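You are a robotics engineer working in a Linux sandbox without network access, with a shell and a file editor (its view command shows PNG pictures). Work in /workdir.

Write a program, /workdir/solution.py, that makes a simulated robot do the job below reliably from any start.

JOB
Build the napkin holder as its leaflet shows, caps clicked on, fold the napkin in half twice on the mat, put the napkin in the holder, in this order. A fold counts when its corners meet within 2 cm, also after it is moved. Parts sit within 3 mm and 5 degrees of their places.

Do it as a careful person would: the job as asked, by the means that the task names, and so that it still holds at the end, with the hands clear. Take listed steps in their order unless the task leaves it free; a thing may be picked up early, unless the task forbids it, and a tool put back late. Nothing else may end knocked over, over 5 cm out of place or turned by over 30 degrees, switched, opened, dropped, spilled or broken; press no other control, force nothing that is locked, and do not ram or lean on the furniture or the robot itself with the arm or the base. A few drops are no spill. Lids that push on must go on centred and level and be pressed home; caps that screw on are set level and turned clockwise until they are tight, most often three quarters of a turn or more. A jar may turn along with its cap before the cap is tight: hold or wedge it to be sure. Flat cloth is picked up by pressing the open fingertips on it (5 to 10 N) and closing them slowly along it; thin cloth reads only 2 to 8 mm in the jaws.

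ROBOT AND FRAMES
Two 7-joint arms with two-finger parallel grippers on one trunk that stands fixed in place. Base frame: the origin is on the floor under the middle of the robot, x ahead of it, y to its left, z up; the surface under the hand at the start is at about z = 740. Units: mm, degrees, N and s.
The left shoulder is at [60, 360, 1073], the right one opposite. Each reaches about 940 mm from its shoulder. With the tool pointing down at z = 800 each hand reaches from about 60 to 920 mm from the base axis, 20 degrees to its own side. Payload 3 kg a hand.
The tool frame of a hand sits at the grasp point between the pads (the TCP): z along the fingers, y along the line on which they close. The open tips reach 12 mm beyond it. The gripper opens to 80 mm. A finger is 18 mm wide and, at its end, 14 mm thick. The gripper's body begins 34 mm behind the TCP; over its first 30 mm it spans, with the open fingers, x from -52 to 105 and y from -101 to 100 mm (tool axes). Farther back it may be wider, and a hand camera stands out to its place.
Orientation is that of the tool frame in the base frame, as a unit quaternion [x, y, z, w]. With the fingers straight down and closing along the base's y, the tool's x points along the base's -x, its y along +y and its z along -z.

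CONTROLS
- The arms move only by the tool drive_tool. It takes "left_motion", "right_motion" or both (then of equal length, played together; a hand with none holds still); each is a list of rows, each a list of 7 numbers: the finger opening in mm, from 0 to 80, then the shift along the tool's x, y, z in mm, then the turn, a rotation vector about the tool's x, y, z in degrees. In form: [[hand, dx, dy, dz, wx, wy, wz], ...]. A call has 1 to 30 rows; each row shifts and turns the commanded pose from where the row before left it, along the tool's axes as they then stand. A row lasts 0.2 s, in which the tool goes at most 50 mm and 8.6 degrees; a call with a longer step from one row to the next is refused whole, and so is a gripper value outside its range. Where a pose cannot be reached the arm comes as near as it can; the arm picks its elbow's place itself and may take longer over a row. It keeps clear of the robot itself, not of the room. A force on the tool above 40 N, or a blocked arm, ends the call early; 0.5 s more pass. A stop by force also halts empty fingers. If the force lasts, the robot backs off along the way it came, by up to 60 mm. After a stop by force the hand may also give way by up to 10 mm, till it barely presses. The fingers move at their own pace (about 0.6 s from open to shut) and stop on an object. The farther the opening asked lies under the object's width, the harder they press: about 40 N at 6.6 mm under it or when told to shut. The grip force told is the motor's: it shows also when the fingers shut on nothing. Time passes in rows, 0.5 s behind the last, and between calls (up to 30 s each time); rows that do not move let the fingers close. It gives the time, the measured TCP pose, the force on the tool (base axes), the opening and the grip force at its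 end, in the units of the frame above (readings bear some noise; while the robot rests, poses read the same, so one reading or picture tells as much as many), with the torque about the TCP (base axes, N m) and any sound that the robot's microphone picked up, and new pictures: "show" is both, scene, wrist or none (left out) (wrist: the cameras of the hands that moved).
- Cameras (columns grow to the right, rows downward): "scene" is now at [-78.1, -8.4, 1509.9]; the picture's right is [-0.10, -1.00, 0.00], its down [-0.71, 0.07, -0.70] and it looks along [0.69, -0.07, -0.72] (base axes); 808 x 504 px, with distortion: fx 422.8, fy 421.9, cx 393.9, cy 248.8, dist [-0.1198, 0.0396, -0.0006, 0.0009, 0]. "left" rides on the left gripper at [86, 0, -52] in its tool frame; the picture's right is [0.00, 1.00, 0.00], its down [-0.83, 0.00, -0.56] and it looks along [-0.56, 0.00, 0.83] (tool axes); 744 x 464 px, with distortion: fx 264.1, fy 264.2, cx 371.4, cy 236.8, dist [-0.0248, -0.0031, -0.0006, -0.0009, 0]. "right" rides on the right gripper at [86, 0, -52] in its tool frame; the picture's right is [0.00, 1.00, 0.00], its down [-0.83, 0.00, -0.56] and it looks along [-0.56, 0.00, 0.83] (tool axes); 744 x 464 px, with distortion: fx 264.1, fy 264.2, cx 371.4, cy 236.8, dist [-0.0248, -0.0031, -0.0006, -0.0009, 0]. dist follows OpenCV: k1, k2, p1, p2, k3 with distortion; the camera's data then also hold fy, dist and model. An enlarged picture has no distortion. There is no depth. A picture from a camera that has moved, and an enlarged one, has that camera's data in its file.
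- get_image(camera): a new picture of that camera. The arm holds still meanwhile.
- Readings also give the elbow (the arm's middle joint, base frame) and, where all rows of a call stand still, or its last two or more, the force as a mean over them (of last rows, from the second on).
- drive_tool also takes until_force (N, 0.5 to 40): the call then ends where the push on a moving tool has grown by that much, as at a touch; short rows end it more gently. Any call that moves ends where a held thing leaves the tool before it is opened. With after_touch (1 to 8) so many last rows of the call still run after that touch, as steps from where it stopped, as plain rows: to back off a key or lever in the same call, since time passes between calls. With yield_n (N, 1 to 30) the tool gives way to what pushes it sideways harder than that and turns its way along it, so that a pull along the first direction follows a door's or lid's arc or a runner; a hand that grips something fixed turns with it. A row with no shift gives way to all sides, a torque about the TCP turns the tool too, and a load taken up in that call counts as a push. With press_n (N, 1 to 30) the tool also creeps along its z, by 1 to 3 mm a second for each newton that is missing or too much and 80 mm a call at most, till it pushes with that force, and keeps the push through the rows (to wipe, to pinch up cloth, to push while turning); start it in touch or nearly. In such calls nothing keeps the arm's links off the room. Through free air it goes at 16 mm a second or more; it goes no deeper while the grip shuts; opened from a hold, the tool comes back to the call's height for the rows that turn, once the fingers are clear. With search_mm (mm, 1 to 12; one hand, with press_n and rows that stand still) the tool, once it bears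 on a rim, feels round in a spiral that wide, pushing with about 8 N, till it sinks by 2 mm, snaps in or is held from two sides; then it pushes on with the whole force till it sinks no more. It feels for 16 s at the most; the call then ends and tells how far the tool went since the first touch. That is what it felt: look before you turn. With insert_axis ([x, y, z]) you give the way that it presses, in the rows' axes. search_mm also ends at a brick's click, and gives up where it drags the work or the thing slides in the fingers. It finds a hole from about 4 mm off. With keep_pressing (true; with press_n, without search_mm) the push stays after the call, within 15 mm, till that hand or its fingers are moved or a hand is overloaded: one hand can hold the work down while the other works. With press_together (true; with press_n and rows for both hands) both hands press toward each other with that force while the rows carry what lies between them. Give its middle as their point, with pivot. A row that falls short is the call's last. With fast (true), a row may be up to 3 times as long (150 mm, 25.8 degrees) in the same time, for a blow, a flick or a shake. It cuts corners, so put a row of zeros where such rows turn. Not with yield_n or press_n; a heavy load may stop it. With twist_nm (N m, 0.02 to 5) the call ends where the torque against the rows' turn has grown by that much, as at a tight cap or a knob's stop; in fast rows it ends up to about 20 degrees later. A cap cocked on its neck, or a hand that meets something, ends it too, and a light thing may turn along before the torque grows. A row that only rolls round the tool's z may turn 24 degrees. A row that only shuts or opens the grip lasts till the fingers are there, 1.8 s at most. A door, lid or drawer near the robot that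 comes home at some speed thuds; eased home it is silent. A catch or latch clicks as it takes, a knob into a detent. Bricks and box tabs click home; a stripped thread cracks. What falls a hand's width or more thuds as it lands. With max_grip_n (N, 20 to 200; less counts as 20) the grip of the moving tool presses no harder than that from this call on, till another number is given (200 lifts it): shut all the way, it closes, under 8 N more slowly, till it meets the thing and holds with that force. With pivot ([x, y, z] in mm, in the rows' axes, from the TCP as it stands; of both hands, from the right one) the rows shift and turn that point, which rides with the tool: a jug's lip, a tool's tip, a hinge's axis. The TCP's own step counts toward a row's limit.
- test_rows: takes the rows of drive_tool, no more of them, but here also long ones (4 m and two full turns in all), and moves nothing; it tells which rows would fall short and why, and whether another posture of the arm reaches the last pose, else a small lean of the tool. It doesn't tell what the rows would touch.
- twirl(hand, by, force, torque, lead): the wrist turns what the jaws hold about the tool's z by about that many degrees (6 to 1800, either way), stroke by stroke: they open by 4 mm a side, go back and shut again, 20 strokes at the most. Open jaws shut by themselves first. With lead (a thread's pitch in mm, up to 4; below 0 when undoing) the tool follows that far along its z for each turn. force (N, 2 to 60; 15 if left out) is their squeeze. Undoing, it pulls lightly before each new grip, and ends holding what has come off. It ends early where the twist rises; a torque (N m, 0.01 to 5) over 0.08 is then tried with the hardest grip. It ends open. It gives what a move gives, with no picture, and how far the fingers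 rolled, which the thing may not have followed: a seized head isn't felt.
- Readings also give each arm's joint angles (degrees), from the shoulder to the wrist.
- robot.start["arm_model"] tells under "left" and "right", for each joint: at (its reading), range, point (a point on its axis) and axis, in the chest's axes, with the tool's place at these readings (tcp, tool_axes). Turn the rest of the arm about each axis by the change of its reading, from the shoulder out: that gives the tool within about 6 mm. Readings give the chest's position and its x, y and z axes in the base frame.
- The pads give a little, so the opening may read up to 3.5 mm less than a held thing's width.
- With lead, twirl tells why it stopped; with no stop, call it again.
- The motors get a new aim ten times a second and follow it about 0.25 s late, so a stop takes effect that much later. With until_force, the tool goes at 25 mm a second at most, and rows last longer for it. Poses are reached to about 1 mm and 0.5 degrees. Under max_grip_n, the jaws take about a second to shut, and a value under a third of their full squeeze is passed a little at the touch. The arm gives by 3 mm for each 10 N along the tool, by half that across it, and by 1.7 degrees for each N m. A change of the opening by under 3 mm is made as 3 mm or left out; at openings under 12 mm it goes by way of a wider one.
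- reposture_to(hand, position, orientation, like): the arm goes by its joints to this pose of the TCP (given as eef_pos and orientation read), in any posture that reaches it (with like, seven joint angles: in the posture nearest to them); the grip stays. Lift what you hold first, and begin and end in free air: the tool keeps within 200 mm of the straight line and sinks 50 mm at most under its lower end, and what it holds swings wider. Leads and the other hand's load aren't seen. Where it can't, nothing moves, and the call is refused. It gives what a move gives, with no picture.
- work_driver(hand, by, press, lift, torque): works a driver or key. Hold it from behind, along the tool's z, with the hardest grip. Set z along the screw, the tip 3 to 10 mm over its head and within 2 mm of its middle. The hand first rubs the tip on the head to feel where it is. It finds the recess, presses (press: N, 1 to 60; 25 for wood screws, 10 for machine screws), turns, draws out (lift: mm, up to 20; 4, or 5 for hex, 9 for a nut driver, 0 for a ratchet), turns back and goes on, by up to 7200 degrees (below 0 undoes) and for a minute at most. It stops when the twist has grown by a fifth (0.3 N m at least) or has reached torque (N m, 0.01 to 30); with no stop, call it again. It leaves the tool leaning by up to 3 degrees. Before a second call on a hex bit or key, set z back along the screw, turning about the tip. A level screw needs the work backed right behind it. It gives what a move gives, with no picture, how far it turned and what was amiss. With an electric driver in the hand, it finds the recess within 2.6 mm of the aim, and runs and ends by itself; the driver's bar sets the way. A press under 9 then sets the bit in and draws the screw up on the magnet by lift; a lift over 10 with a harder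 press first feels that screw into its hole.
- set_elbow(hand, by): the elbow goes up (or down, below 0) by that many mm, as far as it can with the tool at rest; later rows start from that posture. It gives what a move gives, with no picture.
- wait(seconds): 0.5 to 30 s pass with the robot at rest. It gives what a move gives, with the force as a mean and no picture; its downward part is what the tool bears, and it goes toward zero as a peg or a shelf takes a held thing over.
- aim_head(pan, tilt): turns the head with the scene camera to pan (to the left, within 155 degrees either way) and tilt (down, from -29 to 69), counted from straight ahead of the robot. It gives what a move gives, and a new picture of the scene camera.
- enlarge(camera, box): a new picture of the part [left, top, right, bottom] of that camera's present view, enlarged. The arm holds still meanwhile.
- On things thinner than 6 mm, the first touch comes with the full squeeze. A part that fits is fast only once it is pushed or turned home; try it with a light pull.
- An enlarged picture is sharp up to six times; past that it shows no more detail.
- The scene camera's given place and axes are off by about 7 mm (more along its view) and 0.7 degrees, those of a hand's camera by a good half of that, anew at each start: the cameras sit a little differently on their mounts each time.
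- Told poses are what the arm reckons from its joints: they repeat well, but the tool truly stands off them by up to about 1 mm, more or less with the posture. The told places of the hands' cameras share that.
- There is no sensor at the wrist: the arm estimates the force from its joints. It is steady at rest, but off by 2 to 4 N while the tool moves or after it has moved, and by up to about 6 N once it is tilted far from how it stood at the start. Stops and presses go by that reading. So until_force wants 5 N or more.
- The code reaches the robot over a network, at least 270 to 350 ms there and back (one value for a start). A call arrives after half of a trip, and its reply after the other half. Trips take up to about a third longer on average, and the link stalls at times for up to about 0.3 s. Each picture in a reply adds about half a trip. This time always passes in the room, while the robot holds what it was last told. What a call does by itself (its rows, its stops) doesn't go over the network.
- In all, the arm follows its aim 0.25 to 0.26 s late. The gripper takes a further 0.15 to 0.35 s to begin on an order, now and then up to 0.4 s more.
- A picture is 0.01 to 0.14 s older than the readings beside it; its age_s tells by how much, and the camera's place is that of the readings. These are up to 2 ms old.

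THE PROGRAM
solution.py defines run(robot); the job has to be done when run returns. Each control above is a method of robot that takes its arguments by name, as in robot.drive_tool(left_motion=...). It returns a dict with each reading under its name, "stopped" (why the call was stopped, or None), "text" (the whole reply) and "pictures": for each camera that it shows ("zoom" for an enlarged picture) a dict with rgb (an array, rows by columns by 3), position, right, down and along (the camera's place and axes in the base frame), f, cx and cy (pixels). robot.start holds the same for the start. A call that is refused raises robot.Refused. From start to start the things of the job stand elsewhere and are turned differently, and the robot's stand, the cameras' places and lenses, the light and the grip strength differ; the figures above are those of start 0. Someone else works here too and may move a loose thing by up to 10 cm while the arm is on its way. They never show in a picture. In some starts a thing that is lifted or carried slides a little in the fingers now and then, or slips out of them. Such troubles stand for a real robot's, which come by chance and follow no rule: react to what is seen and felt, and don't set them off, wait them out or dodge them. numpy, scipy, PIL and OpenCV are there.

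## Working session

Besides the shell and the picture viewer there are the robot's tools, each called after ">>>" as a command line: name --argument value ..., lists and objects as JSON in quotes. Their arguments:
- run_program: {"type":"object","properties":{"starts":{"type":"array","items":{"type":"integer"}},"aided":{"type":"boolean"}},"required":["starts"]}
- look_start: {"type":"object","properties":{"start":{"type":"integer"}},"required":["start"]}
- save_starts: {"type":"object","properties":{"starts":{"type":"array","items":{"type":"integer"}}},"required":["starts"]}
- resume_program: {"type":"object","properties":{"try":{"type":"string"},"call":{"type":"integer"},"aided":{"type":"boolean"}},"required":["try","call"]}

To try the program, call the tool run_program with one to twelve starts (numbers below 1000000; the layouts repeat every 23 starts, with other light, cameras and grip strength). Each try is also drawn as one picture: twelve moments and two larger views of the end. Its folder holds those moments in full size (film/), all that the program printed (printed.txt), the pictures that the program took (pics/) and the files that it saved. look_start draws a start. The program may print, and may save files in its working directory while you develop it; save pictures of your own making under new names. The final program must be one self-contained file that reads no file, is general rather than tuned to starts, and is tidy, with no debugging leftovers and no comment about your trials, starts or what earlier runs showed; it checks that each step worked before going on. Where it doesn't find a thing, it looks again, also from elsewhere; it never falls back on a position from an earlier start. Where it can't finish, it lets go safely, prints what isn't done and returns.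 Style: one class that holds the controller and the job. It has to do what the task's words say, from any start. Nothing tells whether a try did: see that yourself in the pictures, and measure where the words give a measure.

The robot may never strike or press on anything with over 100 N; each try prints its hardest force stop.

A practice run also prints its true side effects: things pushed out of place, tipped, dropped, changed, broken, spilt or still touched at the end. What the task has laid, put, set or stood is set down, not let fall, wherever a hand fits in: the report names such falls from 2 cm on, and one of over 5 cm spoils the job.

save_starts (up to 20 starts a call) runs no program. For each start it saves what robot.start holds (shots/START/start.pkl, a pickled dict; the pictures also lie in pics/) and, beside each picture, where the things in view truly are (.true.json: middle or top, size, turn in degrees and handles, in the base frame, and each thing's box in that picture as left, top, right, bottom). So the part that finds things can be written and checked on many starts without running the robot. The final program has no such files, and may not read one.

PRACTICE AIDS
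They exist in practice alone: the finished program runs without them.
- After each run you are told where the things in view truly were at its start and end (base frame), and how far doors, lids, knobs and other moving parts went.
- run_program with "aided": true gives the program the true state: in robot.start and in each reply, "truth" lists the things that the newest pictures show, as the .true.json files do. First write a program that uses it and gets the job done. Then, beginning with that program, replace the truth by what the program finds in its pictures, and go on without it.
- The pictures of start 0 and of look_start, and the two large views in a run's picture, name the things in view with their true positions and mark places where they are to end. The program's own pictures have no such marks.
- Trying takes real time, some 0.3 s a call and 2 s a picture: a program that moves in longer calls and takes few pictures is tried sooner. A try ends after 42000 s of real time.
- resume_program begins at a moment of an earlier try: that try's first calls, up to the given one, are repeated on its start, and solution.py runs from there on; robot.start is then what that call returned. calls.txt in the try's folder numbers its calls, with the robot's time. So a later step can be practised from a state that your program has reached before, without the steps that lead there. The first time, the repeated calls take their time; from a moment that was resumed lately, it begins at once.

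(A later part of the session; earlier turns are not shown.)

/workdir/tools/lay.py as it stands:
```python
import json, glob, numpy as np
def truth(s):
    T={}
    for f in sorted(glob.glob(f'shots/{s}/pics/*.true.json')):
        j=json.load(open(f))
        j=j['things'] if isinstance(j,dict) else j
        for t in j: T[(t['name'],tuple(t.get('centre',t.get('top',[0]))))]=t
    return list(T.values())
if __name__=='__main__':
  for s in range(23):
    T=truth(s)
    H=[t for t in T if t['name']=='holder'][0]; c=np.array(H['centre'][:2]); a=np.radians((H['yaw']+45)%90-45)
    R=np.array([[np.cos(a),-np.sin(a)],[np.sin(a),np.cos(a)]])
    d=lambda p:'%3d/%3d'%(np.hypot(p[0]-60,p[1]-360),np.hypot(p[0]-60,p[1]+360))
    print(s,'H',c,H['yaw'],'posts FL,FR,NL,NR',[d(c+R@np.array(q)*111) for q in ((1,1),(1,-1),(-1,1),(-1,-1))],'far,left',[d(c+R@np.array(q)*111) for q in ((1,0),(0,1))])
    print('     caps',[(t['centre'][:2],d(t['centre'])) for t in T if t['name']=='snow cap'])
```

```bash
cd /workdir && cat src/32_build* src/28_arm*
```

```text
    # ------------------------------------------------------------ building the holder

    def plan_panel(self, panels, sides):
        """The hand, panel, grasp and seat that leave the most room."""
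        options = []
        for panel in panels:
            obstacles = self.obstacles(but=panel, above=panel[2, 3])
            for hand, lean in itertools.product(HANDS, (0, 12, -12)):
                grasp = tool((-19, 0, 32), 0, lean)

                def cost(pose):
                    effort = strain(hand, pose @ grasp)
                    return effort + crowding(pose @ grasp, 16, obstacles) / 10 if effort < np.inf else effort
                source = min((panel @ end for end in ENDS), key=cost)
                side, seat = min(((side, slot_frame(side) @ end) for side in sides for end in ENDS),
                                 key=lambda pair: cost(self.holder @ pair[1]))
                total = cost(source) + cost(self.holder @ seat) + abs(lean) / 2
                options.append((total, hand, source, grasp, side, seat))
        total, *best = min(options, key=lambda option: option[0])
        if total == np.inf:
            raise Trouble('no panel can be brought to its slots')
        return best

    def slot_in(self, hand, seat):
        """Rolls the panel so that one bottom edge leads, slides that edge into both slots, rights the panel and
        lowers it. The loose holder gives way to the panel and so lines up with it."""
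        inward = np.sign(apply(inverse(self.holder @ seat), shoulder(hand))[1])
        edge = frame((0, inward * PANEL_THICK / 2, 0))

        def entering(along, aside, depth, roll):
            lead = frame((along, inward * aside, POST_TOP - FLOOR - depth), turn((-inward * roll, 0, 0)))
            return seat @ lead @ inverse(edge)

        def locate_held(view, pose):
            pose, support = track(dict(view, covered=view['body']), panel_outline(whole=True), pose, (1.2, 0.8, 1, 0.4), tilt=0.4)
            if support < 0.55:
                raise Misfit('the panel has shifted in the fingers')
            return pose

        above = entering(0, 0.8, -9, 15)
        holder = self.line_up(hand, panel_box, above, locate_held)
        grasp = inverse(self.held[hand])
        self.settle(hand, holder @ above @ grasp, 0.7)
        stages = [(0, 0.8, -2, 15), (0, 0.8, 2.2, 15), (3, 0.8, 2.6, 15), (3, 0.8, 2.6, 15), (-3, 0.8, 3, 15), (-3, 0.8, 3, 15),
                  (-1.5, 3, 3.6, 15), (-1.5, 5, 4.2, 15), (-1.5, 5, 4.5, 10), (-1.5, 4.5, 7, 4), (-1.5, 4.5, 12, 0)]
        self.move({hand: [holder @ entering(*stage) @ grasp for stage in stages]}, step=1.5, tolerance=10)
        home = (holder @ seat @ grasp)[2, 3]
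        self.drive({hand: [raised(self.pose(hand), home - 1.5)]}, step=4, until_force=10)
        if self.pose(hand)[2, 3] > home + 2:
            raise Misfit("the panel doesn't go into its slots")

    def regrip_panel(self, hand, grasp):
        """Stands the held panel on the holder's floor, which levels it, and takes it anew."""
        self.held[hand] = inverse(grasp)
        panel = self.set_down(hand)
        self.loosen(hand, 14)
        self.move({hand: [panel @ grasp]}, step=3)
        view = self.look(hand)
        panel, support = track(dict(view, covered=view['body']), panel_outline(whole=True), panel, (10, 2, 0.5, 1))
        panel = levelled(panel, TABLE + FLOOR)
        if support > 0.55:
            self.move({hand: [panel @ grasp]}, step=3, tolerance=1.5)
        self.take(hand, panel, (3, 8))
        self.rise([hand], 850)

    def plan_stray(self, panel):
        """The hand, the panel's pose and the grasp with which to take a fallen panel:
        by its faces if it still stands on edge, else by its long edges near one end."""
        obstacles, options = self.obstacles(above=apply(panel, [(-PANEL_HALF, 0, 0), (PANEL_HALF, 0, 0)])[:, 2].min()), []
        grasps = [(0, 18, tool((-x, 0, 32), 0)) for x in (19, 50, -20)]
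        grasps += [(5, 54, tool((x, face * 9.5, PANEL_HIGH / 2), 180, 90, -90 * face)) for x in (80, 60, 40) for face in (1, -1)]
        for hand, end, (effort, opening, grasp) in itertools.product(HANDS, ENDS, grasps):
            pose = panel @ end @ grasp
            lean = norm(yaw_and_lean(pose)[1])
            if lean < 50:
                effort += (lean / 20) ** 2 + strain(hand, pose) + crowding(pose, opening, obstacles) / 3
                options.append((effort, hand, panel @ end, grasp, opening))
        effort, *best = min(options, key=lambda option: option[0], default=(np.inf,))
        if effort == np.inf:
            raise Trouble("the hands can't get at the fallen panel")
        return best

    def hand_over(self, giver, taker):
        """Passes a panel that one hand holds by its long edges to the other hand, which takes it by its faces."""
        given = inverse(self.held[giver])
        grasp = tool((given[0, 3] - 100, 0, 32), 0)
        stances = [frame((x, 0, 930), spin(yaw) @ turn((45 * np.sign(given[1, 3]), 0, 0))) for x in (480, 540) for yaw in range(0, 360, 20)]
        panel = min((pose for pose in stances if SIDE[giver] * (pose @ given)[1, 2] < -0.6),
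                    key=lambda pose: strain(giver, pose @ given) + strain(taker, pose @ grasp))
        self.grip[taker] = 36.0
        self.travel({giver: panel @ given}, step=25)
        self.travel({taker: panel @ grasp @ frame((0, 0, -170))})
        self.move({taker: [panel @ grasp @ frame((0, 0, -40))]}, step=20)
        self.move({taker: [panel @ grasp]}, step=8, until_force=12)
        self.take(taker, panel, (3, 8))
        self.set_grip([giver], 60)
        del self.held[giver]
        self.move({giver: [self.pose(giver) @ frame((0, 0, -170))]}, step=15)
        self.park(giver)

    def stand_up(self, panel):
        """Takes a fallen panel and stands it on the holder's floor, unless it stands already. Returns its pose."""
        ground = self.ground(panel[:3, 3])
        if panel[2, 2] > 0.996 and abs(panel[2, 3] - ground[2]) < 5:
            return levelled(panel, ground[2])
        hand, panel, grasp, opening = self.plan_stray(panel)
        flat, goal = opening > PANEL_HIGH, panel @ grasp
        self.make_room_for(hand)
        self.grip[hand] = float(opening)
        self.travel({hand: goal @ frame((0, 0, -70))})
        self.move({hand: [goal @ frame((0, 0, -20))]}, step=10, tolerance=2)
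        self.drive({hand: [goal @ frame((0, 0, 3 * flat))]}, step=2, until_force=7)
        self.take(hand, panel, (35, 42) if flat else (3, 8))
        self.rise([hand], TRAVEL)
        if flat:
            giver, hand = sorted(HANDS, key=lambda other: other != hand)
            self.hand_over(giver, hand)
        panel = self.set_down(hand)
        self.let_go(hand)
        return panel

    def fit_panel(self, colour, sides):
        def locate(view, pose):
            found, support = track(view, panel_outline(), pose, (6, 4, 0.5, 1.5))
            if support < 0.8 or panel_colour(view, found) != colour:
                raise Trouble(f"the {colour} panel isn't where it was")
            return levelled(found, pose[2, 3])

        self.measure_holder('right')
        panels = self.panels_in_rack(colour, len(sides))
        stray = self.find_stray(colour) if len(panels) < len(sides) else None
        if stray is not None:
            panels = [self.stand_up(stray)]
        if not panels:
            raise Trouble(f'no {colour} panel is found')
        hand, source, grasp, side, seat = self.plan_panel(panels, sides)
        self.pick(hand, source, locate, grasp, 18, (3, 8))
        for attempt in itertools.count():
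            try:
                self.slot_in(hand, seat)
                break
            except Misfit:
                if attempt == 3:
                    raise
                self.regrip_panel(hand, grasp)
        self.let_go(hand)
        self.seated.add(side)

    def plan_cap(self):
        """The hand, cap, grasp, corner and seat to go on with. Caps that are hard to get at go first, and so do the
        near posts. The seat is None if the cap has to go by way of the holder's floor, for another hand or grasp."""
        styles = list(itertools.product(HANDS, (0, 12, -12, 18, -18, 24, -24), (0, 3)))

        def ways_at(place, obstacles):
            ways, obstacles = {}, obstacles[norm(obstacles - place) < 260]
            for hand, lean, higher in styles:
                grasp = tool((0, 0, 14.3 + abs(lean) / 9 + higher), 0, lean)
                poses = (frame(place, spin(yaw)) for yaw in range(-180, 180, 10))
                efforts = [(strain(hand, pose @ grasp) + abs(twist(hand, pose @ grasp) - 45) / 200, pose) for pose in poses]
                cost, pose = cheapest(efforts, lambda pose: crowding(pose @ grasp, 34, obstacles), enough=36)
                if pose is not None:
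                    ways[hand, lean, higher] = (cost + abs(lean) / 8 + higher / 2, pose, grasp)
            return ways

        picks = [ways_at(cap[:3, 3], self.obstacles(but=cap, above=cap[2, 3])) for cap in self.loose_caps]
        options = []
        for corner in set(range(4)) - self.capped:
            post = (self.holder @ cap_frame(corner))[:3, 3]
            for placing, (effort, seat, _) in ways_at(post, self.obstacles(above=TABLE + PEG_TOP)).items():
                for ways in filter(None, picks):
                    hardness = min(20, *(way[0] for way in ways.values()))
                    options += [(cost + effort + 80 * (taking != placing) + 0.03 * post[0] - 1.5 * hardness,
                                 taking[0], source, grasp, corner, inverse(self.holder) @ seat if taking == placing else None)
                                for taking, (cost, source, grasp) in ways.items()]
        if not options:
            raise Trouble('no cap can be brought to a post')
        return min(options, key=lambda option: option[0])[1:]

    def locate_cap(self, view, pose):
        """The cap's pose in a close view, which also tells whether it has fallen over."""
        middle = apply(pose, (0, 0, CAP_HIGH / 2))
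        caps = self.caps_in(view, middle[:2], 30, fallen=True)
        if not caps:
            self.not_caps.append(middle)
            raise Trouble("the cap isn't where it was")
        cap = min(caps, key=lambda cap: norm(cap[:3, 3] - pose[:3, 3]))
        if cap[:3, 2] @ pose[:3, 2] < 0.9:
            self.fallen_cap = cap if cap[2, 2] < 0.5 else None
            raise Trouble("the cap isn't turned as it seemed to be")
        return cap if cap[2, 2] < 0.5 else frame(cap[:3, 3], pose[:3, :3])

    def stand_cap_up(self):
        """Takes the fallen cap with the fingers leaning toward its open end, leans them the other way and sets it down
        in front of the holder, where it tips onto its rim. They can lean farther where that lifts the camera."""
        cap, self.fallen_cap = self.fallen_cap, None
        lying, options = cap @ inverse(ON_ITS_SIDE), []
        self.loose_caps = [other for other in self.loose_caps if norm(other[:2, 3] - lying[:2, 3]) > 15]
        obstacles = self.obstacles(above=lying[2, 3])
        for hand, (yaw, most, back) in itertools.product(HANDS, ((0, 44, 28), (180, 28, 44))):
            for lean in range(most, -30, -8):
                pose = lying @ tool((-4.5, 0, CAP_RADIUS), yaw, lean, 180) @ frame((0, 0, -3.5 - abs(lean) / 8))
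                options.append((strain(hand, pose) + crowding(pose, 34, obstacles) + ((90 - lean - back) / 12) ** 2, hand, pose, yaw, back))
        cost, hand, pose, yaw, back = min(options, key=lambda option: option[0])
        if cost == np.inf:
            raise Trouble("the hands can't get at the fallen cap")
        self.pick(hand, cap, self.locate_cap, inverse(cap) @ pose, 34, (17, 24))
        place, obstacles = vec(max(self.holder[0, 3] - 215, TABLE_FRONT + 45), self.holder[1, 3], TABLE + 18), self.obstacles()
        goal = min((tool(place, yaw + toward, back, toward) for toward in range(0, 360, 20)),
                   key=lambda pose: strain(hand, pose) + crowding(pose, 36, obstacles))
        self.travel({hand: shifted(goal, (0, 0, 25))})
        self.drive({hand: [shifted(goal, (0, 0, -6))]}, step=3, until_force=8)
        self.let_go(hand)

    def fit_cap(self):
        if self.fallen_cap is not None:
            return self.stand_cap_up()
        self.measure_holder('right')
        self.see_caps()
        if not self.loose_caps:
            self.not_caps.clear()
        hand, source, grasp, corner, seat = self.plan_cap()
        self.pick(hand, source, self.locate_cap, grasp, 34, (17, 24))
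        self.held[hand][1, 3] = 0
        if seat is None:
            return self.free_hands()
        snaps = self.snaps
        self.set_on_peg(hand, seat)
        self.let_go(hand)
        self.capped.add(corner)
        if self.snaps > snaps:
            self.clicked.add(corner)

    def set_on_peg(self, hand, seat):
        """Lowers the held cap over the peg with a light push. If it bears on the peg's top, it feels round in a spiral."""
        above, grasp = seat @ frame((0, 0, 13)), inverse(self.held[hand])
        for _ in range(3):
            holder = self.line_up(hand, cap_box, above)
            self.settle(hand, holder @ above @ grasp, 0.7)
            home = (holder @ seat @ grasp)[2, 3]
            for radius in (2.5, 4.5, None):
                self.drive({hand: [raised(self.pose(hand), home - 1.5)]}, step=1.5, until_force=7)
                touch = self.pose(hand)
                if touch[2, 3] < home + 3.5:
                    return
                if radius:
                    turns = np.arange(0, radius, 0.09)
                    self.drive({hand: [shifted(touch, heading(400 * t) * t - (0, 0, 1.8)) for t in turns]}, step=5)
            self.rise([hand], 850)
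        raise Misfit("the cap doesn't go over its peg")

    def click_on(self):
        """Presses on the top of a cap that sits on its peg, with the shut fingertips, till it clicks."""
        corner, snaps = min(self.capped - self.clicked), self.snaps
        hand = min(HANDS, key=lambda hand: norm((self.holder @ cap_frame(corner))[:3, 3] - shoulder(hand)) + 60 * SIDE[hand])
        self.make_room_for(hand)
        self.grip[hand] = 0.0
        for force in (27, 35, 37):
            top = apply(self.holder @ cap_frame(corner), (0, 0, CAP_HIGH))
            obstacles = self.obstacles(above=top[2])
            poses = (leaning(hand, top, yaw) @ frame((0, 0, -12)) for yaw in range(-180, 180, 30))
            touching = min(poses, key=lambda pose: norm(yaw_and_lean(pose)[1]) + strain(hand, pose) + crowding(pose, 0, obstacles))
            self.travel({hand: shifted(touching, (0, 0, 30))})
            if self.track_holder(self.look(hand)) is None or norm(apply(self.holder @ cap_frame(corner), (0, 0, CAP_HIGH)) - top) > 5:
                self.measure_holder(hand)
                continue
            touching = shifted(touching, apply(self.holder @ cap_frame(corner), (0, 0, CAP_HIGH)) - top)
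            push = unit(touching[:3, 2] + (0, 0, -1))
            self.move({hand: [shifted(touching, (0, 0, 8))]}, step=8, tolerance=1.5)
            self.drive({hand: [touching, shifted(touching, push * (0.5 * force + 1))]}, step=1.2, until_force=force)
            self.rise([hand], 850)
            if self.snaps > snaps:
                return self.clicked.add(corner)
        raise Trouble("the cap doesn't click on")

    def build(self):
        for colour, sides in (('blue', {1, 3}), ('white', {0, 2})):
            self.persist(lambda: self.fit_panel(colour, sides - self.seated), lambda: sides <= self.seated, 12)
        self.persist(lambda: self.click_on() if self.capped - self.clicked else self.fit_cap(), lambda: len(self.clicked) == 4, 24)


# ---------------------------------------------------------------- the arms

def shoulder(hand):
    return vec(60, 360 * SIDE[hand], 1073)


def stretch(hand, pose):
    """The distance from the shoulder to the wrist joint with the tool at this pose."""
    fingers = pose[:3, 2]
    back = shoulder(hand) - pose[:3, 3] + 207 * fingers
    return norm(back - 88 * unit(back - (back @ fingers) * fingers))


def twist(hand, pose):
    """How far the wrist's last joint is from the middle of its range at this pose."""
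    return wrap(SIDE[hand] * (yaw_and_lean(pose)[0] - bearing(pose[:3, 3] - shoulder(hand))) + 45)


def strain(hand, pose):
    """A cost that grows as the arm nears its limits."""
    length, turned = stretch(hand, pose), abs(twist(hand, pose))
    if length > MOST_STRETCH or turned > MOST_TWIST:
        return np.inf
    return (max(0, length - 660, 320 - length) / 12) ** 2 + (max(0, turned - 100) / 20) ** 2 + length / 500


def within_reach(hand, pose):
    """The pose, drawn in toward the shoulder as far as needed."""
    while stretch(hand, pose) > MOST_STRETCH - 15:
        pose = shifted(pose, 5 * unit(at(shoulder(hand) - pose[:3, 3], 0)))
    return pose


def leaning(hand, point, yaw):
    """The tool at this point and yaw, leaning no more than the arm needs to reach it."""
    toward = bearing(point - shoulder(hand))
    return next((pose for pose in (tool(point, yaw, lean, toward) for lean in range(45))
                 if stretch(hand, pose) < MOST_STRETCH - 8), tool(point, yaw, 45, toward))


def way_point(hand, pose):
    """A pose as seven numbers that can be blended: position, yaw within the wrist's range, lean."""
    yaw = bearing(pose[:3, 3] - shoulder(hand)) + SIDE[hand] * (twist(hand, pose) - 45)
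    return np.r_[pose[:3, 3], yaw, yaw_and_lean(pose)[1]]


def motion_rows(points, openings):
    """The rows of drive_tool that lead through these way points."""
    poses = [frame(p[:3], turn(p[4:]) @ spin(p[3]) @ DOWN) for p in points]
    steps = [inverse(a) @ b for a, b in zip(poses, poses[1:])]
    return [np.r_[opening, step[:3, 3], rotvec_of(step[:3, :3])].tolist() for opening, step in zip(openings, steps)]


def misfit(one, other):
    """Distance and angle between two poses."""
    step = inverse(one) @ other
    return norm(step[:3, 3]), norm(rotvec_of(step[:3, :3]))


def surface_points(boxes):
    points = [np.zeros((0, 3))]
    for middle, half in boxes:
        axes = [np.linspace(-h, h, 2 + int(h / 4)) for h in half]
        grid = np.stack(np.meshgrid(*axes), -1).reshape(-1, 3)
        points.append(apply(middle, grid[(np.abs(grid) > half - 1e-6).any(1)]))
    return np.concatenate(points)


@functools.lru_cache(maxsize=None)
def room_around_hand(opening):
    """The distance to the hand on a 4 mm grid in the tool's frame, and where that grid begins."""
    grid = np.stack(np.mgrid[-80:133:4, -128:129:4, -260:41:4], -1)
    return distance_to_boxes(hand_boxes(opening), grid.reshape(-1, 3)).reshape(grid.shape[:3]), grid[0, 0, 0]


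def crowding(pose, opening, obstacles):
    """A cost that grows as the hand at this pose nears the obstacles."""
    distances, origin = room_around_hand(opening)
    room = ndimage.map_coordinates(distances, ((apply(inverse(pose), obstacles) - origin) / 4).T, order=1, cval=99).min(initial=99)
    return np.inf if room < 2 else (max(0, 14 - room) / 3) ** 2


def cheapest(options, extra_cost, enough=12):
    """Of (cost, option) pairs, the one that costs least with its extra cost. That is only worked out
    where it can matter, and only till there are enough workable options."""
    best = (np.inf, None)
    for cost, option in sorted(options, key=lambda pair: pair[0]):
        if cost >= best[0] or not enough:
            break
        cost += extra_cost(option)
        enough -= cost < np.inf
        best = min(best, (cost, option), key=lambda pair: pair[0])
    return best


def hand_pair(grip, half, height, ahead=0.0):
    """The tools on either side of a frame on the table, with their cameras outward. One that leans stands higher."""
    poses = {}
    for hand in HANDS:
        pose = leaning(hand, apply(grip, (ahead, SIDE[hand] * half, height)), yaw_of(grip) - 90 * SIDE[hand])
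        poses[hand] = shifted(pose, (0, 0, 0.4 * norm(yaw_and_lean(pose)[1]) * (height < 50)))
    return poses


def pair_distance(grip, half, ahead=0.0):
    """How far from its shoulder the farther hand of such a pair is."""
    return max(norm((apply(grip, (ahead, SIDE[hand] * half, 0)) - shoulder(hand))[:2]) for hand in HANDS)


def arms_cost(poses):
    """A cost that grows as the wrists and forearms, taken as discs seen from above, near each other."""
    along, inward, radii = vec((0, 0, 50), (-88, 0, 55), (-88, 85, 45), (-200, 70, 40), (-300, 0, 60)).T
    discs = []
    for hand, pose in poses.items():
        flange = at(pose[:3, 3] - 207 * pose[:3, 2], 0)
        forearm = frame(flange, spin(bearing(flange - shoulder(hand)) - SIDE[hand] * 20))
        discs.append(apply(forearm, np.c_[along, -SIDE[hand] * inward, 0 * along]))
    room = (norm(discs[0][:, None] - discs[1]) - radii[:, None] - radii).min()
    return np.inf if room < 0 else (max(0, 30 - room) / 8) ** 2


def pair_cost(poses, opening, obstacles):
    return arms_cost(poses) + sum(crowding(pose, opening, obstacles) + strain(hand, pose) / 10 + (norm(yaw_and_lean(pose)[1]) / 12) ** 2
                                  for hand, pose in poses.items())


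def path_cost(release, way, path, half, obstacles):
    """The cost of the worst station as a pair of hands lays the napkin down and opens."""
    return max(pair_cost(hand_pair(release, half, height, way * ahead), 4 if ahead > 0 else 12, obstacles) for ahead, height in path)


def cloth_outline(release, way, half, far=SPAN[1]):
    """About where the napkin lies once it is released."""
    corners = ((SPAN[0], -1), (far, -1), (far, 1), (SPAN[0], 1))
    return apply(release, [(way * ahead, way * side * (half + HOLDING[1]), 0) for ahead, side in corners])
```

```bash
cd /workdir && cat src/27_find*; cat dev/m6.py dev/lay.py dev/spy.py; cat tools/summ.sh; cat dev.sh mk.sh
```

```text
# ---------------------------------------------------------------- finding things

def bar_kernel(length, width, yaw, step, offset=(0, 0), radius=None):
    """A filter that averages over a turned rectangle of a plan."""
    cells = np.arange(-round((radius or length * 0.75) / step), round((radius or length * 0.75) / step) + 1) * step
    local = np.stack(np.broadcast_arrays(cells[:, None], cells[None]), -1) @ spin(yaw)[:2, :2] - offset
    weight = np.clip((vec(length, width) / 2 - np.abs(local)) / step + 0.5, 0, 1).prod(-1)
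    return np.float32(weight / weight.sum())


def smooth(image, kernel):
    return cv2.filter2D(np.float32(image), -1, kernel, borderType=cv2.BORDER_CONSTANT)


def find_square(places, within, around, side, yaws, least):
    """The pose of the square on a plan that gathers most of one score within it and of another around it."""
    step, best = norm(places[1, 0] - places[0, 0]), (least, None)
    for yaw in yaws:
        inner, outer = (bar_kernel(size, size, yaw, step, radius=0.85 * side) for size in (side, side + 40))
        ring = np.maximum(outer - inner * outer.max() / inner.max(), 0)
        score = smooth(within, inner) + smooth(around, ring / ring.sum())
        index = np.unravel_index(score.argmax(), score.shape)
        best = max(best, (score[index], frame(at(places[index], TABLE), spin(yaw))), key=lambda pair: pair[0])
    return best[1]


def find_holder(view):
    """The wooden square of the holder's base, roughly, or None."""
    places, tint, seen = plan(view, TABLE + FLOOR, (600, -100), (330, 620), 5)
    wood, ground = has_colour(tint, 'wood') & seen, has_colour(tint, 'table', 'mat') & seen
    return find_square(places, wood * 1.0 - ground, ground * 0.5 - wood, 2 * BASE_HALF, range(-45, 45, 3), 0.35)


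def find_mat(view):
    """The mat, which the napkin may cover in part, or None."""
    places, tint, seen = plan(view, TABLE, (700, 200), (380, 560), 4)
    mat, table = has_colour(tint, 'mat') & seen, has_colour(tint, 'table') & seen
    return find_square(places, mat * 2.0 - table, table * 0.5 - mat, 2 * MAT_HALF, range(-6, 7, 2), 0.4)


def napkin_plan(view, middle, half):
    """The places of a plan of the view, which of them the napkin covers, and which of them are seen."""
    places, tint, seen = plan(view, TABLE + 2, middle, half, 1.5)
    labels, count = ndimage.label(ndimage.binary_opening(has_colour(tint, 'white', 'check', 'blue') & seen, iterations=3))
    checks = np.bincount(labels[has_colour(tint, 'check')], minlength=count + 2)[1:]
    return places, ndimage.binary_fill_holes(labels == 1 + checks.argmax()) & (checks.max() > 200), seen


def sides_of(corners):
    return zip(corners, np.roll(corners, -1, 0))


def find_napkin(view, middle, half):
    """The four corners of the napkin's outline, counterclockwise, and the share of its rim that lies on
    straight sides between them. None if the view doesn't show all four sides."""
    places, cloth, seen = napkin_plan(view, middle, half)
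    rim = places[cloth & ~ndimage.binary_erosion(cloth) & ndimage.binary_erosion(seen, iterations=6)]
    if len(rim) < 100:
        return None
    corners = np.c_[cv2.boxPoints(cv2.minAreaRect(np.float32(rim[:, :2]))), np.full(4, TABLE)]
    for tolerance in (25, 12, 6, 4):
        lines, straight = [], np.zeros(len(rim), bool)
        for a, b in sides_of(corners):
            along, aside, _ = apply(inverse(frame(a, spin(bearing(b - a)))), rim).T
            straight |= np.abs(aside) < tolerance
            near = rim[(np.abs(aside) < tolerance) & (along > tolerance) & (along < norm(b - a) - tolerance)]
            if len(near) < 15:
                return None
            dx, dy, x, y = cv2.fitLine(np.float32(near[:, :2]), cv2.DIST_L1, 0, 0.01, 0.01).ravel()
            lines.append(np.cross((x, y, 1), (dx, dy, 0)))
        meetings = np.cross(np.roll(lines, 1, 0), lines)
        corners[:, :2] = meetings[:, :2] / meetings[:, 2:]
    return corners, straight.mean()


def napkin_lies_at(view, corners):
    """Whether each side of the napkin that lies near a hand's camera is where these corners put it."""
    places, cloth, seen = napkin_plan(view, corners.mean(0)[:2], 260)
    depths = np.array([(places - a) @ heading(bearing(b - a) + 90) for a, b in sides_of(corners)])
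    depth = depths.min(0)
    local = apply(inverse(frame(at(view['tool'][:3, 3], TABLE), spin(yaw_of(view['tool'])))), places)
    band = seen & (np.abs(depth) > 7) & (np.abs(depth) < 19) & (norm(local) < 200) & (local[..., 0] > -90)
    sides = [band & (depths.argmin(0) == side) for side in range(4)]
    return all(np.mean(cloth[side] == (depth[side] > 0)) > 0.72 for side in sides if side.sum() > 500)


def cloth_at(view, place, xs, ys):
    """Whether the napkin shows at each point of a grid in a frame on the table. Where the view is covered,
    it is taken to lie on the frame's negative x side."""
    pixels = project(view, apply(place, np.stack(np.broadcast_arrays(xs[:, None], ys[None], 1.5), -1)))
    return np.where(sample(view['covered'], pixels) > 0.5, xs[:, None] < 0, has_colour(sample(view['tint'], pixels), 'white', 'check', 'blue'))


def edge_offset(view, place, reach):
    """How far along a frame's x axis the napkin's edge lies, if it is within this reach. Else None."""
    xs = np.arange(reach, -reach, -0.5)
    cloth = cloth_at(view, place, xs, np.arange(-10, 11, 2))
    agreement = np.cumsum(1 - 2 * cloth, axis=0) + cloth.sum(0)
    clear = (agreement.max(0) > 0.85 * len(xs)) & cloth[-4] & ~cloth[4]
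    return np.median(xs[agreement.argmax(0)][clear]) - 0.25 if clear.mean() > 0.5 else None


def room_under_arch(view):
    """How much of the table shows between the jaws under a raised edge of the napkin, in square mm."""
    under = frame(at(view['tool'][:3, 3], TABLE), spin(yaw_of(view['tool'])))
    return (~cloth_at(dict(view, covered=view['body']), under, np.arange(-14, -3, 0.5) + GATHERING[0], np.arange(-10, 10, 0.5))).sum() / 4


def grain_runs_along_x(view, holder):
    cells = np.arange(-80.0, 81, 2)
    floor = apply(holder, np.stack(np.broadcast_arrays(cells[:, None], cells[None], FLOOR), -1))
    shade = cv2.GaussianBlur(sample(view['tint'], project(view, floor))[..., 2], (0, 0), 1.5)
    return np.abs(np.diff(shade.mean(0))).mean() > np.abs(np.diff(shade.mean(1))).mean()


def find_panels(view, colour, middle, half):
    """Rough poses of the panels of one colour that stand in the rack: long, thin, bright strips."""
    step = 1.5
    places, tint, seen = plan(view, TABLE + RACK_FLOOR + PANEL_HIGH, middle, half, step)
    light = np.exp(tint[..., 2] - np.median(tint[..., 2][seen])) if seen.any() else seen * 0.0
    image = np.float32(np.where(has_colour(tint, colour), light, 0.4 * np.minimum(light, 1.2)) * seen)
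    size = max(image.shape)
    best, best_yaw = np.zeros(image.shape, np.float32), np.zeros(image.shape)
    for yaw in np.arange(-90, 90, 1.5):
        to_turned = cv2.getRotationMatrix2D((image.shape[1] / 2, image.shape[0] / 2), -yaw, 1)
        to_turned[:, 2] += (size - vec(*image.shape[::-1])) / 2
        turned = cv2.blur(cv2.warpAffine(image, to_turned, (size, size)), (3, 1))
        ridge = np.clip(turned - np.maximum(np.roll(turned, 5, 1), np.roll(turned, -5, 1)), -0.2, 0.5)
        quarter = cv2.blur(ridge, (1, 33))
        score = cv2.blur(ridge, (1, 137)) / 2 + np.min([np.roll(quarter, k, 0) for k in (-50, -17, 17, 50)], 0) / 2
        score = cv2.warpAffine(score, to_turned, image.shape[::-1], flags=cv2.INTER_LINEAR | cv2.WARP_INVERSE_MAP)
        best_yaw[score > best] = yaw
        best = np.maximum(best, score)
    found = []
    for index in peaks(best, 0.16, 4):
        pose = frame(at(places[index], TABLE + RACK_FLOOR), spin(best_yaw[index]))
        if all(np.any(np.abs(apply(inverse(other), pose[:3, 3])[:2]) > (150, 22)) for other in found):
            found.append(pose)
    return found


def coloured_volumes(views, colour, middle):
    """The clouds of places that show this colour from every side that they are seen from, largest first."""
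    grid = at(middle, TABLE) + np.stack(np.mgrid[-260:260:4, -260:260:4, -40:110:4], -1)
    votes = np.zeros(grid.shape[:3])
    for view in views:
        pixels = project(view, grid.reshape(len(grid), -1, 3))
        coloured = ndimage.binary_closing(has_colour(view['tint'], colour), iterations=5)
        seen = inside(view, pixels) & (sample(view['covered'], pixels) < 0.5)
        votes += (seen * np.where(sample(np.float32(coloured), pixels) > 0.3, 1, -9)).reshape(votes.shape)
    labels, _ = ndimage.label(votes > 1)
    sizes = np.bincount(labels.ravel())[1:]
    return [grid[labels == k + 1] for k in np.argsort(-sizes)[:6] if sizes[k] > 200]


def find_fallen_panel(views, colour, middle):
    """The pose of a panel however it lies, from views of it from several sides, or None."""
    outline, best = panel_outline(whole=True), (0.6, None)
    for cloud in coloured_volumes(views, colour, middle):
        along = np.linalg.eigh(np.cov(cloud.T))[1][:, -1]
        ends = np.percentile((cloud - cloud.mean(0)) @ along, (1, 99))
        if not 130 < ends[1] - ends[0] < 280:
            continue
        axes = spin(bearing(along)) @ turn((0, -np.degrees(np.arcsin(along[2])), 0))
        for roll, shift in itertools.product(range(-90, 90, 22), {ends[0] + 100, ends[1] - 100}):
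            guess = frame(cloud.mean(0) + shift * along, axes @ turn((roll, 0, 0)))

            def place(view, step):
                return inverse(view['camera']) @ nudged(guess, step) @ frame((0, 0, -PANEL_HIGH / 2))
            step = np.zeros(6)
            for _ in range(2):
                step, support = fit([(view, outline, place) for view in views], step, step, (10, 10, 10, 10, 3, 3))
            best = max(best, (support, nudged(guess, step)), key=lambda pair: pair[0])
    if best[1] is None:
        return None
    flat = abs(best[1][2, 1]) > 0.7
    upside_down = scarf_is_low(views, best[1]) if flat and colour == 'blue' else best[1][2, 2] < 0
    return best[1] @ frame((0, 0, 0), turn((180 * upside_down, 0, 0))) @ frame((0, 0, -PANEL_HIGH / 2))


def scarf_is_low(views, middle):
    """Whether the penguin's red scarf shows below the middle of the lettered panel that lies at this pose."""
    face = np.sign(middle[2, 1]) * PANEL_THICK / 2
    patch = apply(middle, [[(x, face, z) for x in range(-7, 8)] for z in (-8, -7, -6, -5, 5, 6, 7, 8)])
    redness = sum(sample(view['tint'], project(view, patch)) @ (1, -1, 0) for view in views)
    return redness[:4].sum() > redness[4:].sum()


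def find_caps(view, middle, half):
    """Rough places of round white things of a cap's size on the table."""
    step = 1.5
    places, tint, seen = plan(view, TABLE + CAP_HIGH / 2, middle, half, step)
    white = has_colour(tint, 'white', 'check') & seen
    cells = np.arange(-16, 17) * step
    radius = np.hypot(cells[:, None], cells[None])
    core, ring = np.float32(radius < 9), np.float32((radius > 16) & (radius < 22))
    score = smooth(white, core / core.sum()) - smooth(white | ~seen, ring / ring.sum())
    score = cv2.GaussianBlur(score, (0, 0), 1.5)
    return [places[index] for index in peaks(score, 0.4, 18 / step)]


def find_leaflet(view, beyond):
    """The foot of what stands behind the work, as a frame with x pointing away from the robot, or None."""
    step = 2
    places, tint, seen = plan(view, TABLE, (beyond[0] + 170, beyond[1]), (170, 200), step)
    standing = ndimage.minimum_filter1d(~has_colour(tint, 'table', 'mat') & seen, 25, axis=0, origin=-12)
    first = standing.argmax(0)
    columns = np.flatnonzero(standing.any(0) & has_colour(tint[first - 4, np.arange(len(first))], 'table') & (first > 4))
    feet = places[first[columns], columns]
    if len(feet) < 30:
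        return None
    feet = feet[np.abs(feet[:, 0] - np.median(feet[:, 0])) < 6]
    if len(feet) < 20:
        return None
    slope = np.clip(np.polyfit(feet[:, 1], feet[:, 0], 1)[0], -0.05, 0.05)
    return frame(feet.mean(0), spin(-np.degrees(slope)))


def panel_colour(view, pose):
    """Whether the top of the panel at this pose is blue or white; None if neither."""
    strip = apply(pose, [[(x, 0, PANEL_HIGH) for x in np.linspace(-95, 95, 40)]])
    pixels = project(view, strip)
    seen = inside(view, pixels, 2) & (sample(view['covered'], pixels) < 0.5)
    tint = sample(view['tint'], pixels)[seen]
    return next((name for name in ('blue', 'white') if len(tint) > 8 and has_colour(tint, name).mean() > 0.6), None)


def stands_out_white(view, pose):
    """How much whiter it is within a cap's outline than just around it."""
    rim = project(view, apply(pose, cap_outline(apply(inverse(pose), view['camera'][:3, 3]))[0]))
    rings = rim.mean(0) + (rim - rim.mean(0)) * vec(0.3, 0.7, 1.3, 1.5)[:, None, None]
    white = has_colour(sample(view['tint'], rings), 'white', 'check')
    return white[:2].mean() - white[2:].mean() if inside(view, rim).all() else 0.0
def my_start():
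    import os, re
    try: return int(re.search(r'start(\d+)', os.getcwd()).group(1))
    except Exception: return -1
def watch2(job):
    job.dev = []
    def corners_now():
        job.call('get_image', camera='left'); t = things(job, 'napkin')
        return (np.array(t[0]['own_corners'], float), t[0]['top_z'] - TABLE) if t else (None, 0)
    def spread_now(release=None, way=1):
        C, top = corners_now()
        if C is None: return 'unseen'
        D = sorted(norm(a - b) for a, b in itertools.combinations(C, 2)); X = way * apply(inverse(release), C)[:, 0]
        return 'e%d top%d x%s' % (D[1] if job.folds < 1 else D[-1], top, np.round(X).astype(int).tolist())
    def wrap_(name, after):
        f = getattr(job, name)
        def g(*a, **k):
            n = len(_LOG); r = f(*a, **k); job.dev.append(after(n, a, r)); return r
        setattr(job, name, g)
    W = lambda: '/'.join('%.1f,%d' % (job.width(h), job.reading[h + '_finger_force']) for h in HANDS)
    wrap_('drag', lambda n, a, r: 'drag'); wrap_('pinch_up', lambda n, a, r: 'pinch@%d %s' % (n, W())); wrap_('take_crease', lambda n, a, r: 'take@%d %s' % (n, W()))
    last = []
    wrap_('lay_cloth', lambda n, a, r: last.append(a) or '')
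    for nm in ('fold', 'stow'): wrap_(nm, lambda n, a, r: 'LAID[%d,y%d] %s |' % (last[-1][3], yaw_of(last[-1][2]), 'z%d ' % last[-1][4][-1][1] + spread_now(last[-1][2], last[-1][3])))
    edge = edge_offset
    def edge2(*a): r = edge(*a); job.dev.append('%s' % (None if r is None else round(r)) if r is None or abs(r) > 5 else ''); return r
    globals()['edge_offset'] = edge2
    def hung(n, a, r):
        if a[0][-1][2] < 170: return ''
        if len(a[0]) == 2 or not job.folds: return ''
        C, _ = corners_now(); return 'H%s' % np.round(job.pose('left')[2, 3] - C[:, 2]).astype(int).tolist() if C is not None else ''
    wrap_('move_pair', hung)
    wrap_('see_napkin', lambda n, a, r: 'see(%.2f %s)' % (r, 'x'.join('%d' % norm(b - c) for c, b in sides_of(job.napkin))) if job.dev and job.dev[-1][:4] == 'LAID' else '')
    arch = room_under_arch
    def arch2(*a): r = arch(*a); job.dev.append('arch%d' % r); return r
    globals()['room_under_arch'] = arch2
    def ti(self, *a): Exception.__init__(self, *a); note('   TROUBLE', *a); job.dev.append('!%s#%d' % (a[0].replace('the ', '').replace('a move was stopped: stopped in ', '')[:34], len(_LOG)))
    Trouble.__init__ = ti
    wrap_('set_on_peg', lambda n, a, r: 'peg%d' % (len(_LOG) - n)); wrap_('click_on', lambda n, a, r: 'clk%d' % (len(_LOG) - n))
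    wrap_('stand_up', lambda n, a, r: 'STOOD@%d' % len(_LOG))
    def stray(n, a, r):
        if r is None: return 'nostray@%d' % n
        c = apply(r, (0, 0, 19.5)); t = min(things(job, 'lettered panel') + things(job, 'snowflake panel'), key=lambda t: norm(t['centre'] - c))
        return 'stray@%d(%s tilt%d/%d)' % (n, np.round(c - t['centre']).astype(int).tolist(), np.degrees(np.arccos(r[2, 2])), t['tilt'])
    wrap_('find_stray', stray)
def verdict(job):
    job.travel({'right': within_reach('right', tool(at(job.holder[:3, 3], 1000) - (40, 0, 0), 0))}); job.call('get_image', camera='right')
    caps = [int(t['centre'][2]) for t in things(job, 'snow cap')]; P = things(job, 'lettered panel') + things(job, 'snowflake panel')
    return 'caps%s panels%s' % (caps, [(int(t['centre'][2]), int(t['tilt'])) for t in P if t['centre'][2] != 768 or t['tilt'] > 1])
def drop_test(job):
    rng = np.random.default_rng(my_start()); line_up = job.line_up; done = set()
    def drop(hand, goal):
        a = job.pose(hand); t = rng.uniform(0.2, 1.0); p = way_point(hand, a) * (1 - t) + way_point(hand, goal) * t
        job.travel({hand: frame(at(p, rng.choice((850, 900))), turn(p[4:]) @ spin(p[3]) @ DOWN)}); job.set_grip([hand], job.width(hand) + 20); job.call('wait', seconds=2)
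    def line_up2(hand, shape, above, *a):
        key = len(job.seated)
        if key not in done:
            done.add(key); drop(hand, job.holder @ above @ inverse(job.held[hand])); raise Trouble('DROP')
        return line_up(hand, shape, above, *a)
    job.line_up = line_up2
    job.survey()
    for colour, sides in (('blue', {1, 3}), ('white', {0, 2})):
        job.persist(lambda: job.fit_panel(colour, sides - job.seated), lambda: sides <= job.seated, 6)
    job.dev.append('PANELS@%d' % len(_LOG))
    def peg(hand, seat): drop(hand, job.holder @ seat @ inverse(job.held[hand])); raise Trouble('CAPDROP')
    job.set_on_peg = peg
    try: job.persist(job.fit_cap, lambda: False, 4)
    except Trouble: pass
    job.see_caps(); job.dev.append(str([(t['centre'], t['tilt']) for t in things(job, 'snow cap')]).replace('.0', ''))
def main(job):
    watch2(job); b = job.build
    def build(): b(); job.dev.append('BUILT@%d' % len(_LOG))
    job.build = build
    try: drop_test(job) if 1000 <= my_start() < 2000 else job.run()
    except Trouble: pass
    finally:
        try: job.dev.append(verdict(job))
        finally: open('summary.txt', 'w').write(' '.join(x for x in job.dev if x).replace(', ', ','))
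I = lambda a: str(np.round(a).astype(int).tolist()).replace(' ', '')
def corners(job, g=np.eye(4), cams=('left', 'right', 'scene')):
    for cam in cams:
        job.call('get_image', camera=cam); t = things(job, 'napkin')
        if t: break
    t = t[0]; job.top = t['top_z'] - g[2, 3]; return apply(inverse(g), np.array(t['own_corners'], float))
def spread(Z): return max(norm(a - b) for a in Z for b in Z)
START = ((255, 178), (238, 161))
PATHS = dict(A=MAT_PATH,
  B=START + ((180, 145), (140, 110), (95, 70), (55, 35), (35, 20)) + DRAG,
  C=START + ((200, 140), (160, 100), (120, 60), (90, 32), (70, 18), (60, 16), (24, 16), (3, 16), (0, 19)),
  D=START + ((180, 145), (140, 110), (95, 70), (55, 35), (35, 23), (24, 20), (0, 20)),
  E=START + ((200, 140), (160, 100), (120, 60), (90, 34), (70, 24), (24, 20), (0, 19)))
def trial(job, release, way, half, name, out, zoom=False):
    st = [(release, way * a, z) for a, z in PATHS[name]]
    job.move_pair(st[:1], half, step=18); job.hold_still(HANDS, 3); Z = corners(job, release); out.append('\n  %s H%s' % (name, I(178 - Z[:, 2])))
    job.move_pair([s for s in st[1:] if abs(s[1]) > 25], half, step=12, tolerance=8); Z = corners(job, release); out.append('x' + I(Z[:, 0] * way))
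    job.move_pair([s for s in st[1:] if abs(s[1]) <= 25], half, step=6, tolerance=8); Z = corners(job, release)
    out.append('e%d x%s ' % (spread(Z), I(Z[:, 0] * way)) + ' '.join('w%.1f F%d z%.0f' % (job.width(h), job.reading[h + '_contact_force'][2], job.pose(h)[2, 3]) for h in HANDS))
    if zoom: job.call('enlarge', camera='right', box=[272, 190, 472, 340])


# ---- development spy
import sys as _sys, pickle as _pickle, traceback as _tb, time as _time
np.set_printoptions(precision=2, suppress=True, linewidth=220)
_LOG = []; _JOB = []; _TXT = open('spy.txt', 'w')
def note(*a): print('#%d' % len(_LOG), *a, file=_TXT, flush=True)
class Spy:
    def __init__(s, r): s._r = r; s.start = r.start; s.Refused = r.Refused; s.truth = r.start.get('truth')
    def __getattr__(s, name):
        def f(**k):
            r = getattr(s._r, name)(**k)
            st = [fr.name for fr in _tb.extract_stack()[:-1] if fr.name not in ('call', '<genexpr>', '<lambda>', 'run', '<module>', 'persist')]
            d = {a: b for a, b in r.items() if a != 'pictures'}
            d['cams'] = {c: {a: b for a, b in p.items() if a != 'rgb'} for c, p in (r.get('pictures') or {}).items()}
            d['state'] = _pickle.dumps({a: b for a, b in vars(_JOB[0]).items() if a not in ('robot', 'reading', 'dev') and not callable(b)})
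            _LOG.append((name, k, d, st[-4:]))
            if r.get('truth'): s.truth = r['truth']
            hs = [h for h in HANDS if h + '_motion' in k or k.get('camera') == h]
            o = ' '.join('%s=%s' % (a, b) for a, b in k.items() if 'motion' not in a and a != 'insert_axis')
            note('>'.join([x for x in st if x not in ('drive', 'move', 'look', 'hold_still')][-2:]), o, *['%s %s w%.1f F%s' % (h[0], r[h + '_eef_pos'], r[h + '_width'], np.round(r[h + '_contact_force']).astype(int).tolist()) for h in hs if h + '_eef_pos' in r], *(['STOP', r['stopped']] if r.get('stopped') else []), *(['HEARD', r['heard']] if r.get('heard') else []))
            return r
        return f
_track = track
def track(view, outline, pose, spans, tilt=0.0):
    P, sup = _track(view, outline, pose, spans, tilt)
    caller = _sys._getframe(1).f_code.co_name
    if caller not in ('caps_in', 'see_panels'):
        e = inverse(pose) @ P; note('   track', caller, 'sup %.2f' % sup, 'step', np.r_[e[:3, 3], rotvec_of(e[:3, :3])])
    return P, sup
_Trouble_init = Trouble.__init__
def _ti(self, *a): Exception.__init__(self, *a); note('   TROUBLE', *a)
Trouble.__init__ = _ti
def run(robot):
    job = NapkinJob(Spy(robot)); _pickle.dump({a: b for a, b in robot.start.items() if a != 'pictures'}, open('start.pkl', 'wb'))
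    _JOB.append(job)
    try:
        (main if 'main' in globals() else NapkinJob.run)(job)
    except Exception:
        print(_tb.format_exc()[-900:])
    _pickle.dump(_LOG, open('log.pkl', 'wb'))
    print('calls', len(_LOG), 'time %.0f' % job.reading['time'])
def restore(job, run, call):
    L = _pickle.load(open('/workdir/runs/%s/log.pkl' % run, 'rb')); vars(job).update(_pickle.loads(L[call - 1][2]['state']))
def things(job, name): return [t for t in job.robot.truth if t['name'] == name and 'centre' in t]
#!/bin/bash
for f in /workdir/runs/$1_*/summary.txt; do echo "$(basename $(dirname $f) | sed 's/.*start//'): $(cat $f)"; done
#!/bin/bash
cd /workdir; cat src/*.py dev/spy.py "$@" > solution.py; python -m py_compile solution.py
#!/bin/bash
cat "$@" > /workdir/solution.py
```

```bash
cd /workdir && ls -d runs/*_start281 runs/*_start255 runs/*_start207 runs/*_start230 runs/*_start278; cat tools/rd.py | head -80; cat runs/*_start281/summary.txt
```

```text
runs/201_start207
runs/202_start230
runs/202_start255
runs/202_start278
runs/202_start281
from replay import *
def readings(L):
    R=[];cur={}
    for l in L: cur=dict(cur,**l[2]); R.append(cur)
    return R
def job_at(d,n,g=None):
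    """A job with the state and readings after call n."""
    g=g or source(); L=load_log(d); job=g['NapkinJob'](Fake(d,0)); vars(job).update(pickle.loads(L[n-1][2]['state']))
    for k in range(n): job.reading.update(L[k][2])
    return job,g,L
c3 s1 pinch@27 2.1,37/2.1,38 pre t14 x[151,152,147,147] LAID[-1,y-10] z19 e338 top11 x[151,152,147,147] | see(0.99 176x325x167x339) drag arch61 pinch@69 4.4,11/4.0,8 H[167,165,169,166] pre t15 x[146,154,154,148] LAID[-1,y0] z19 e7 top13 x[146,150,152,148] | see(1.00 171x174x168x178) !napkin isn't where it was#106 !napkin isn't where it was#116 !a step failed again and again#117
```

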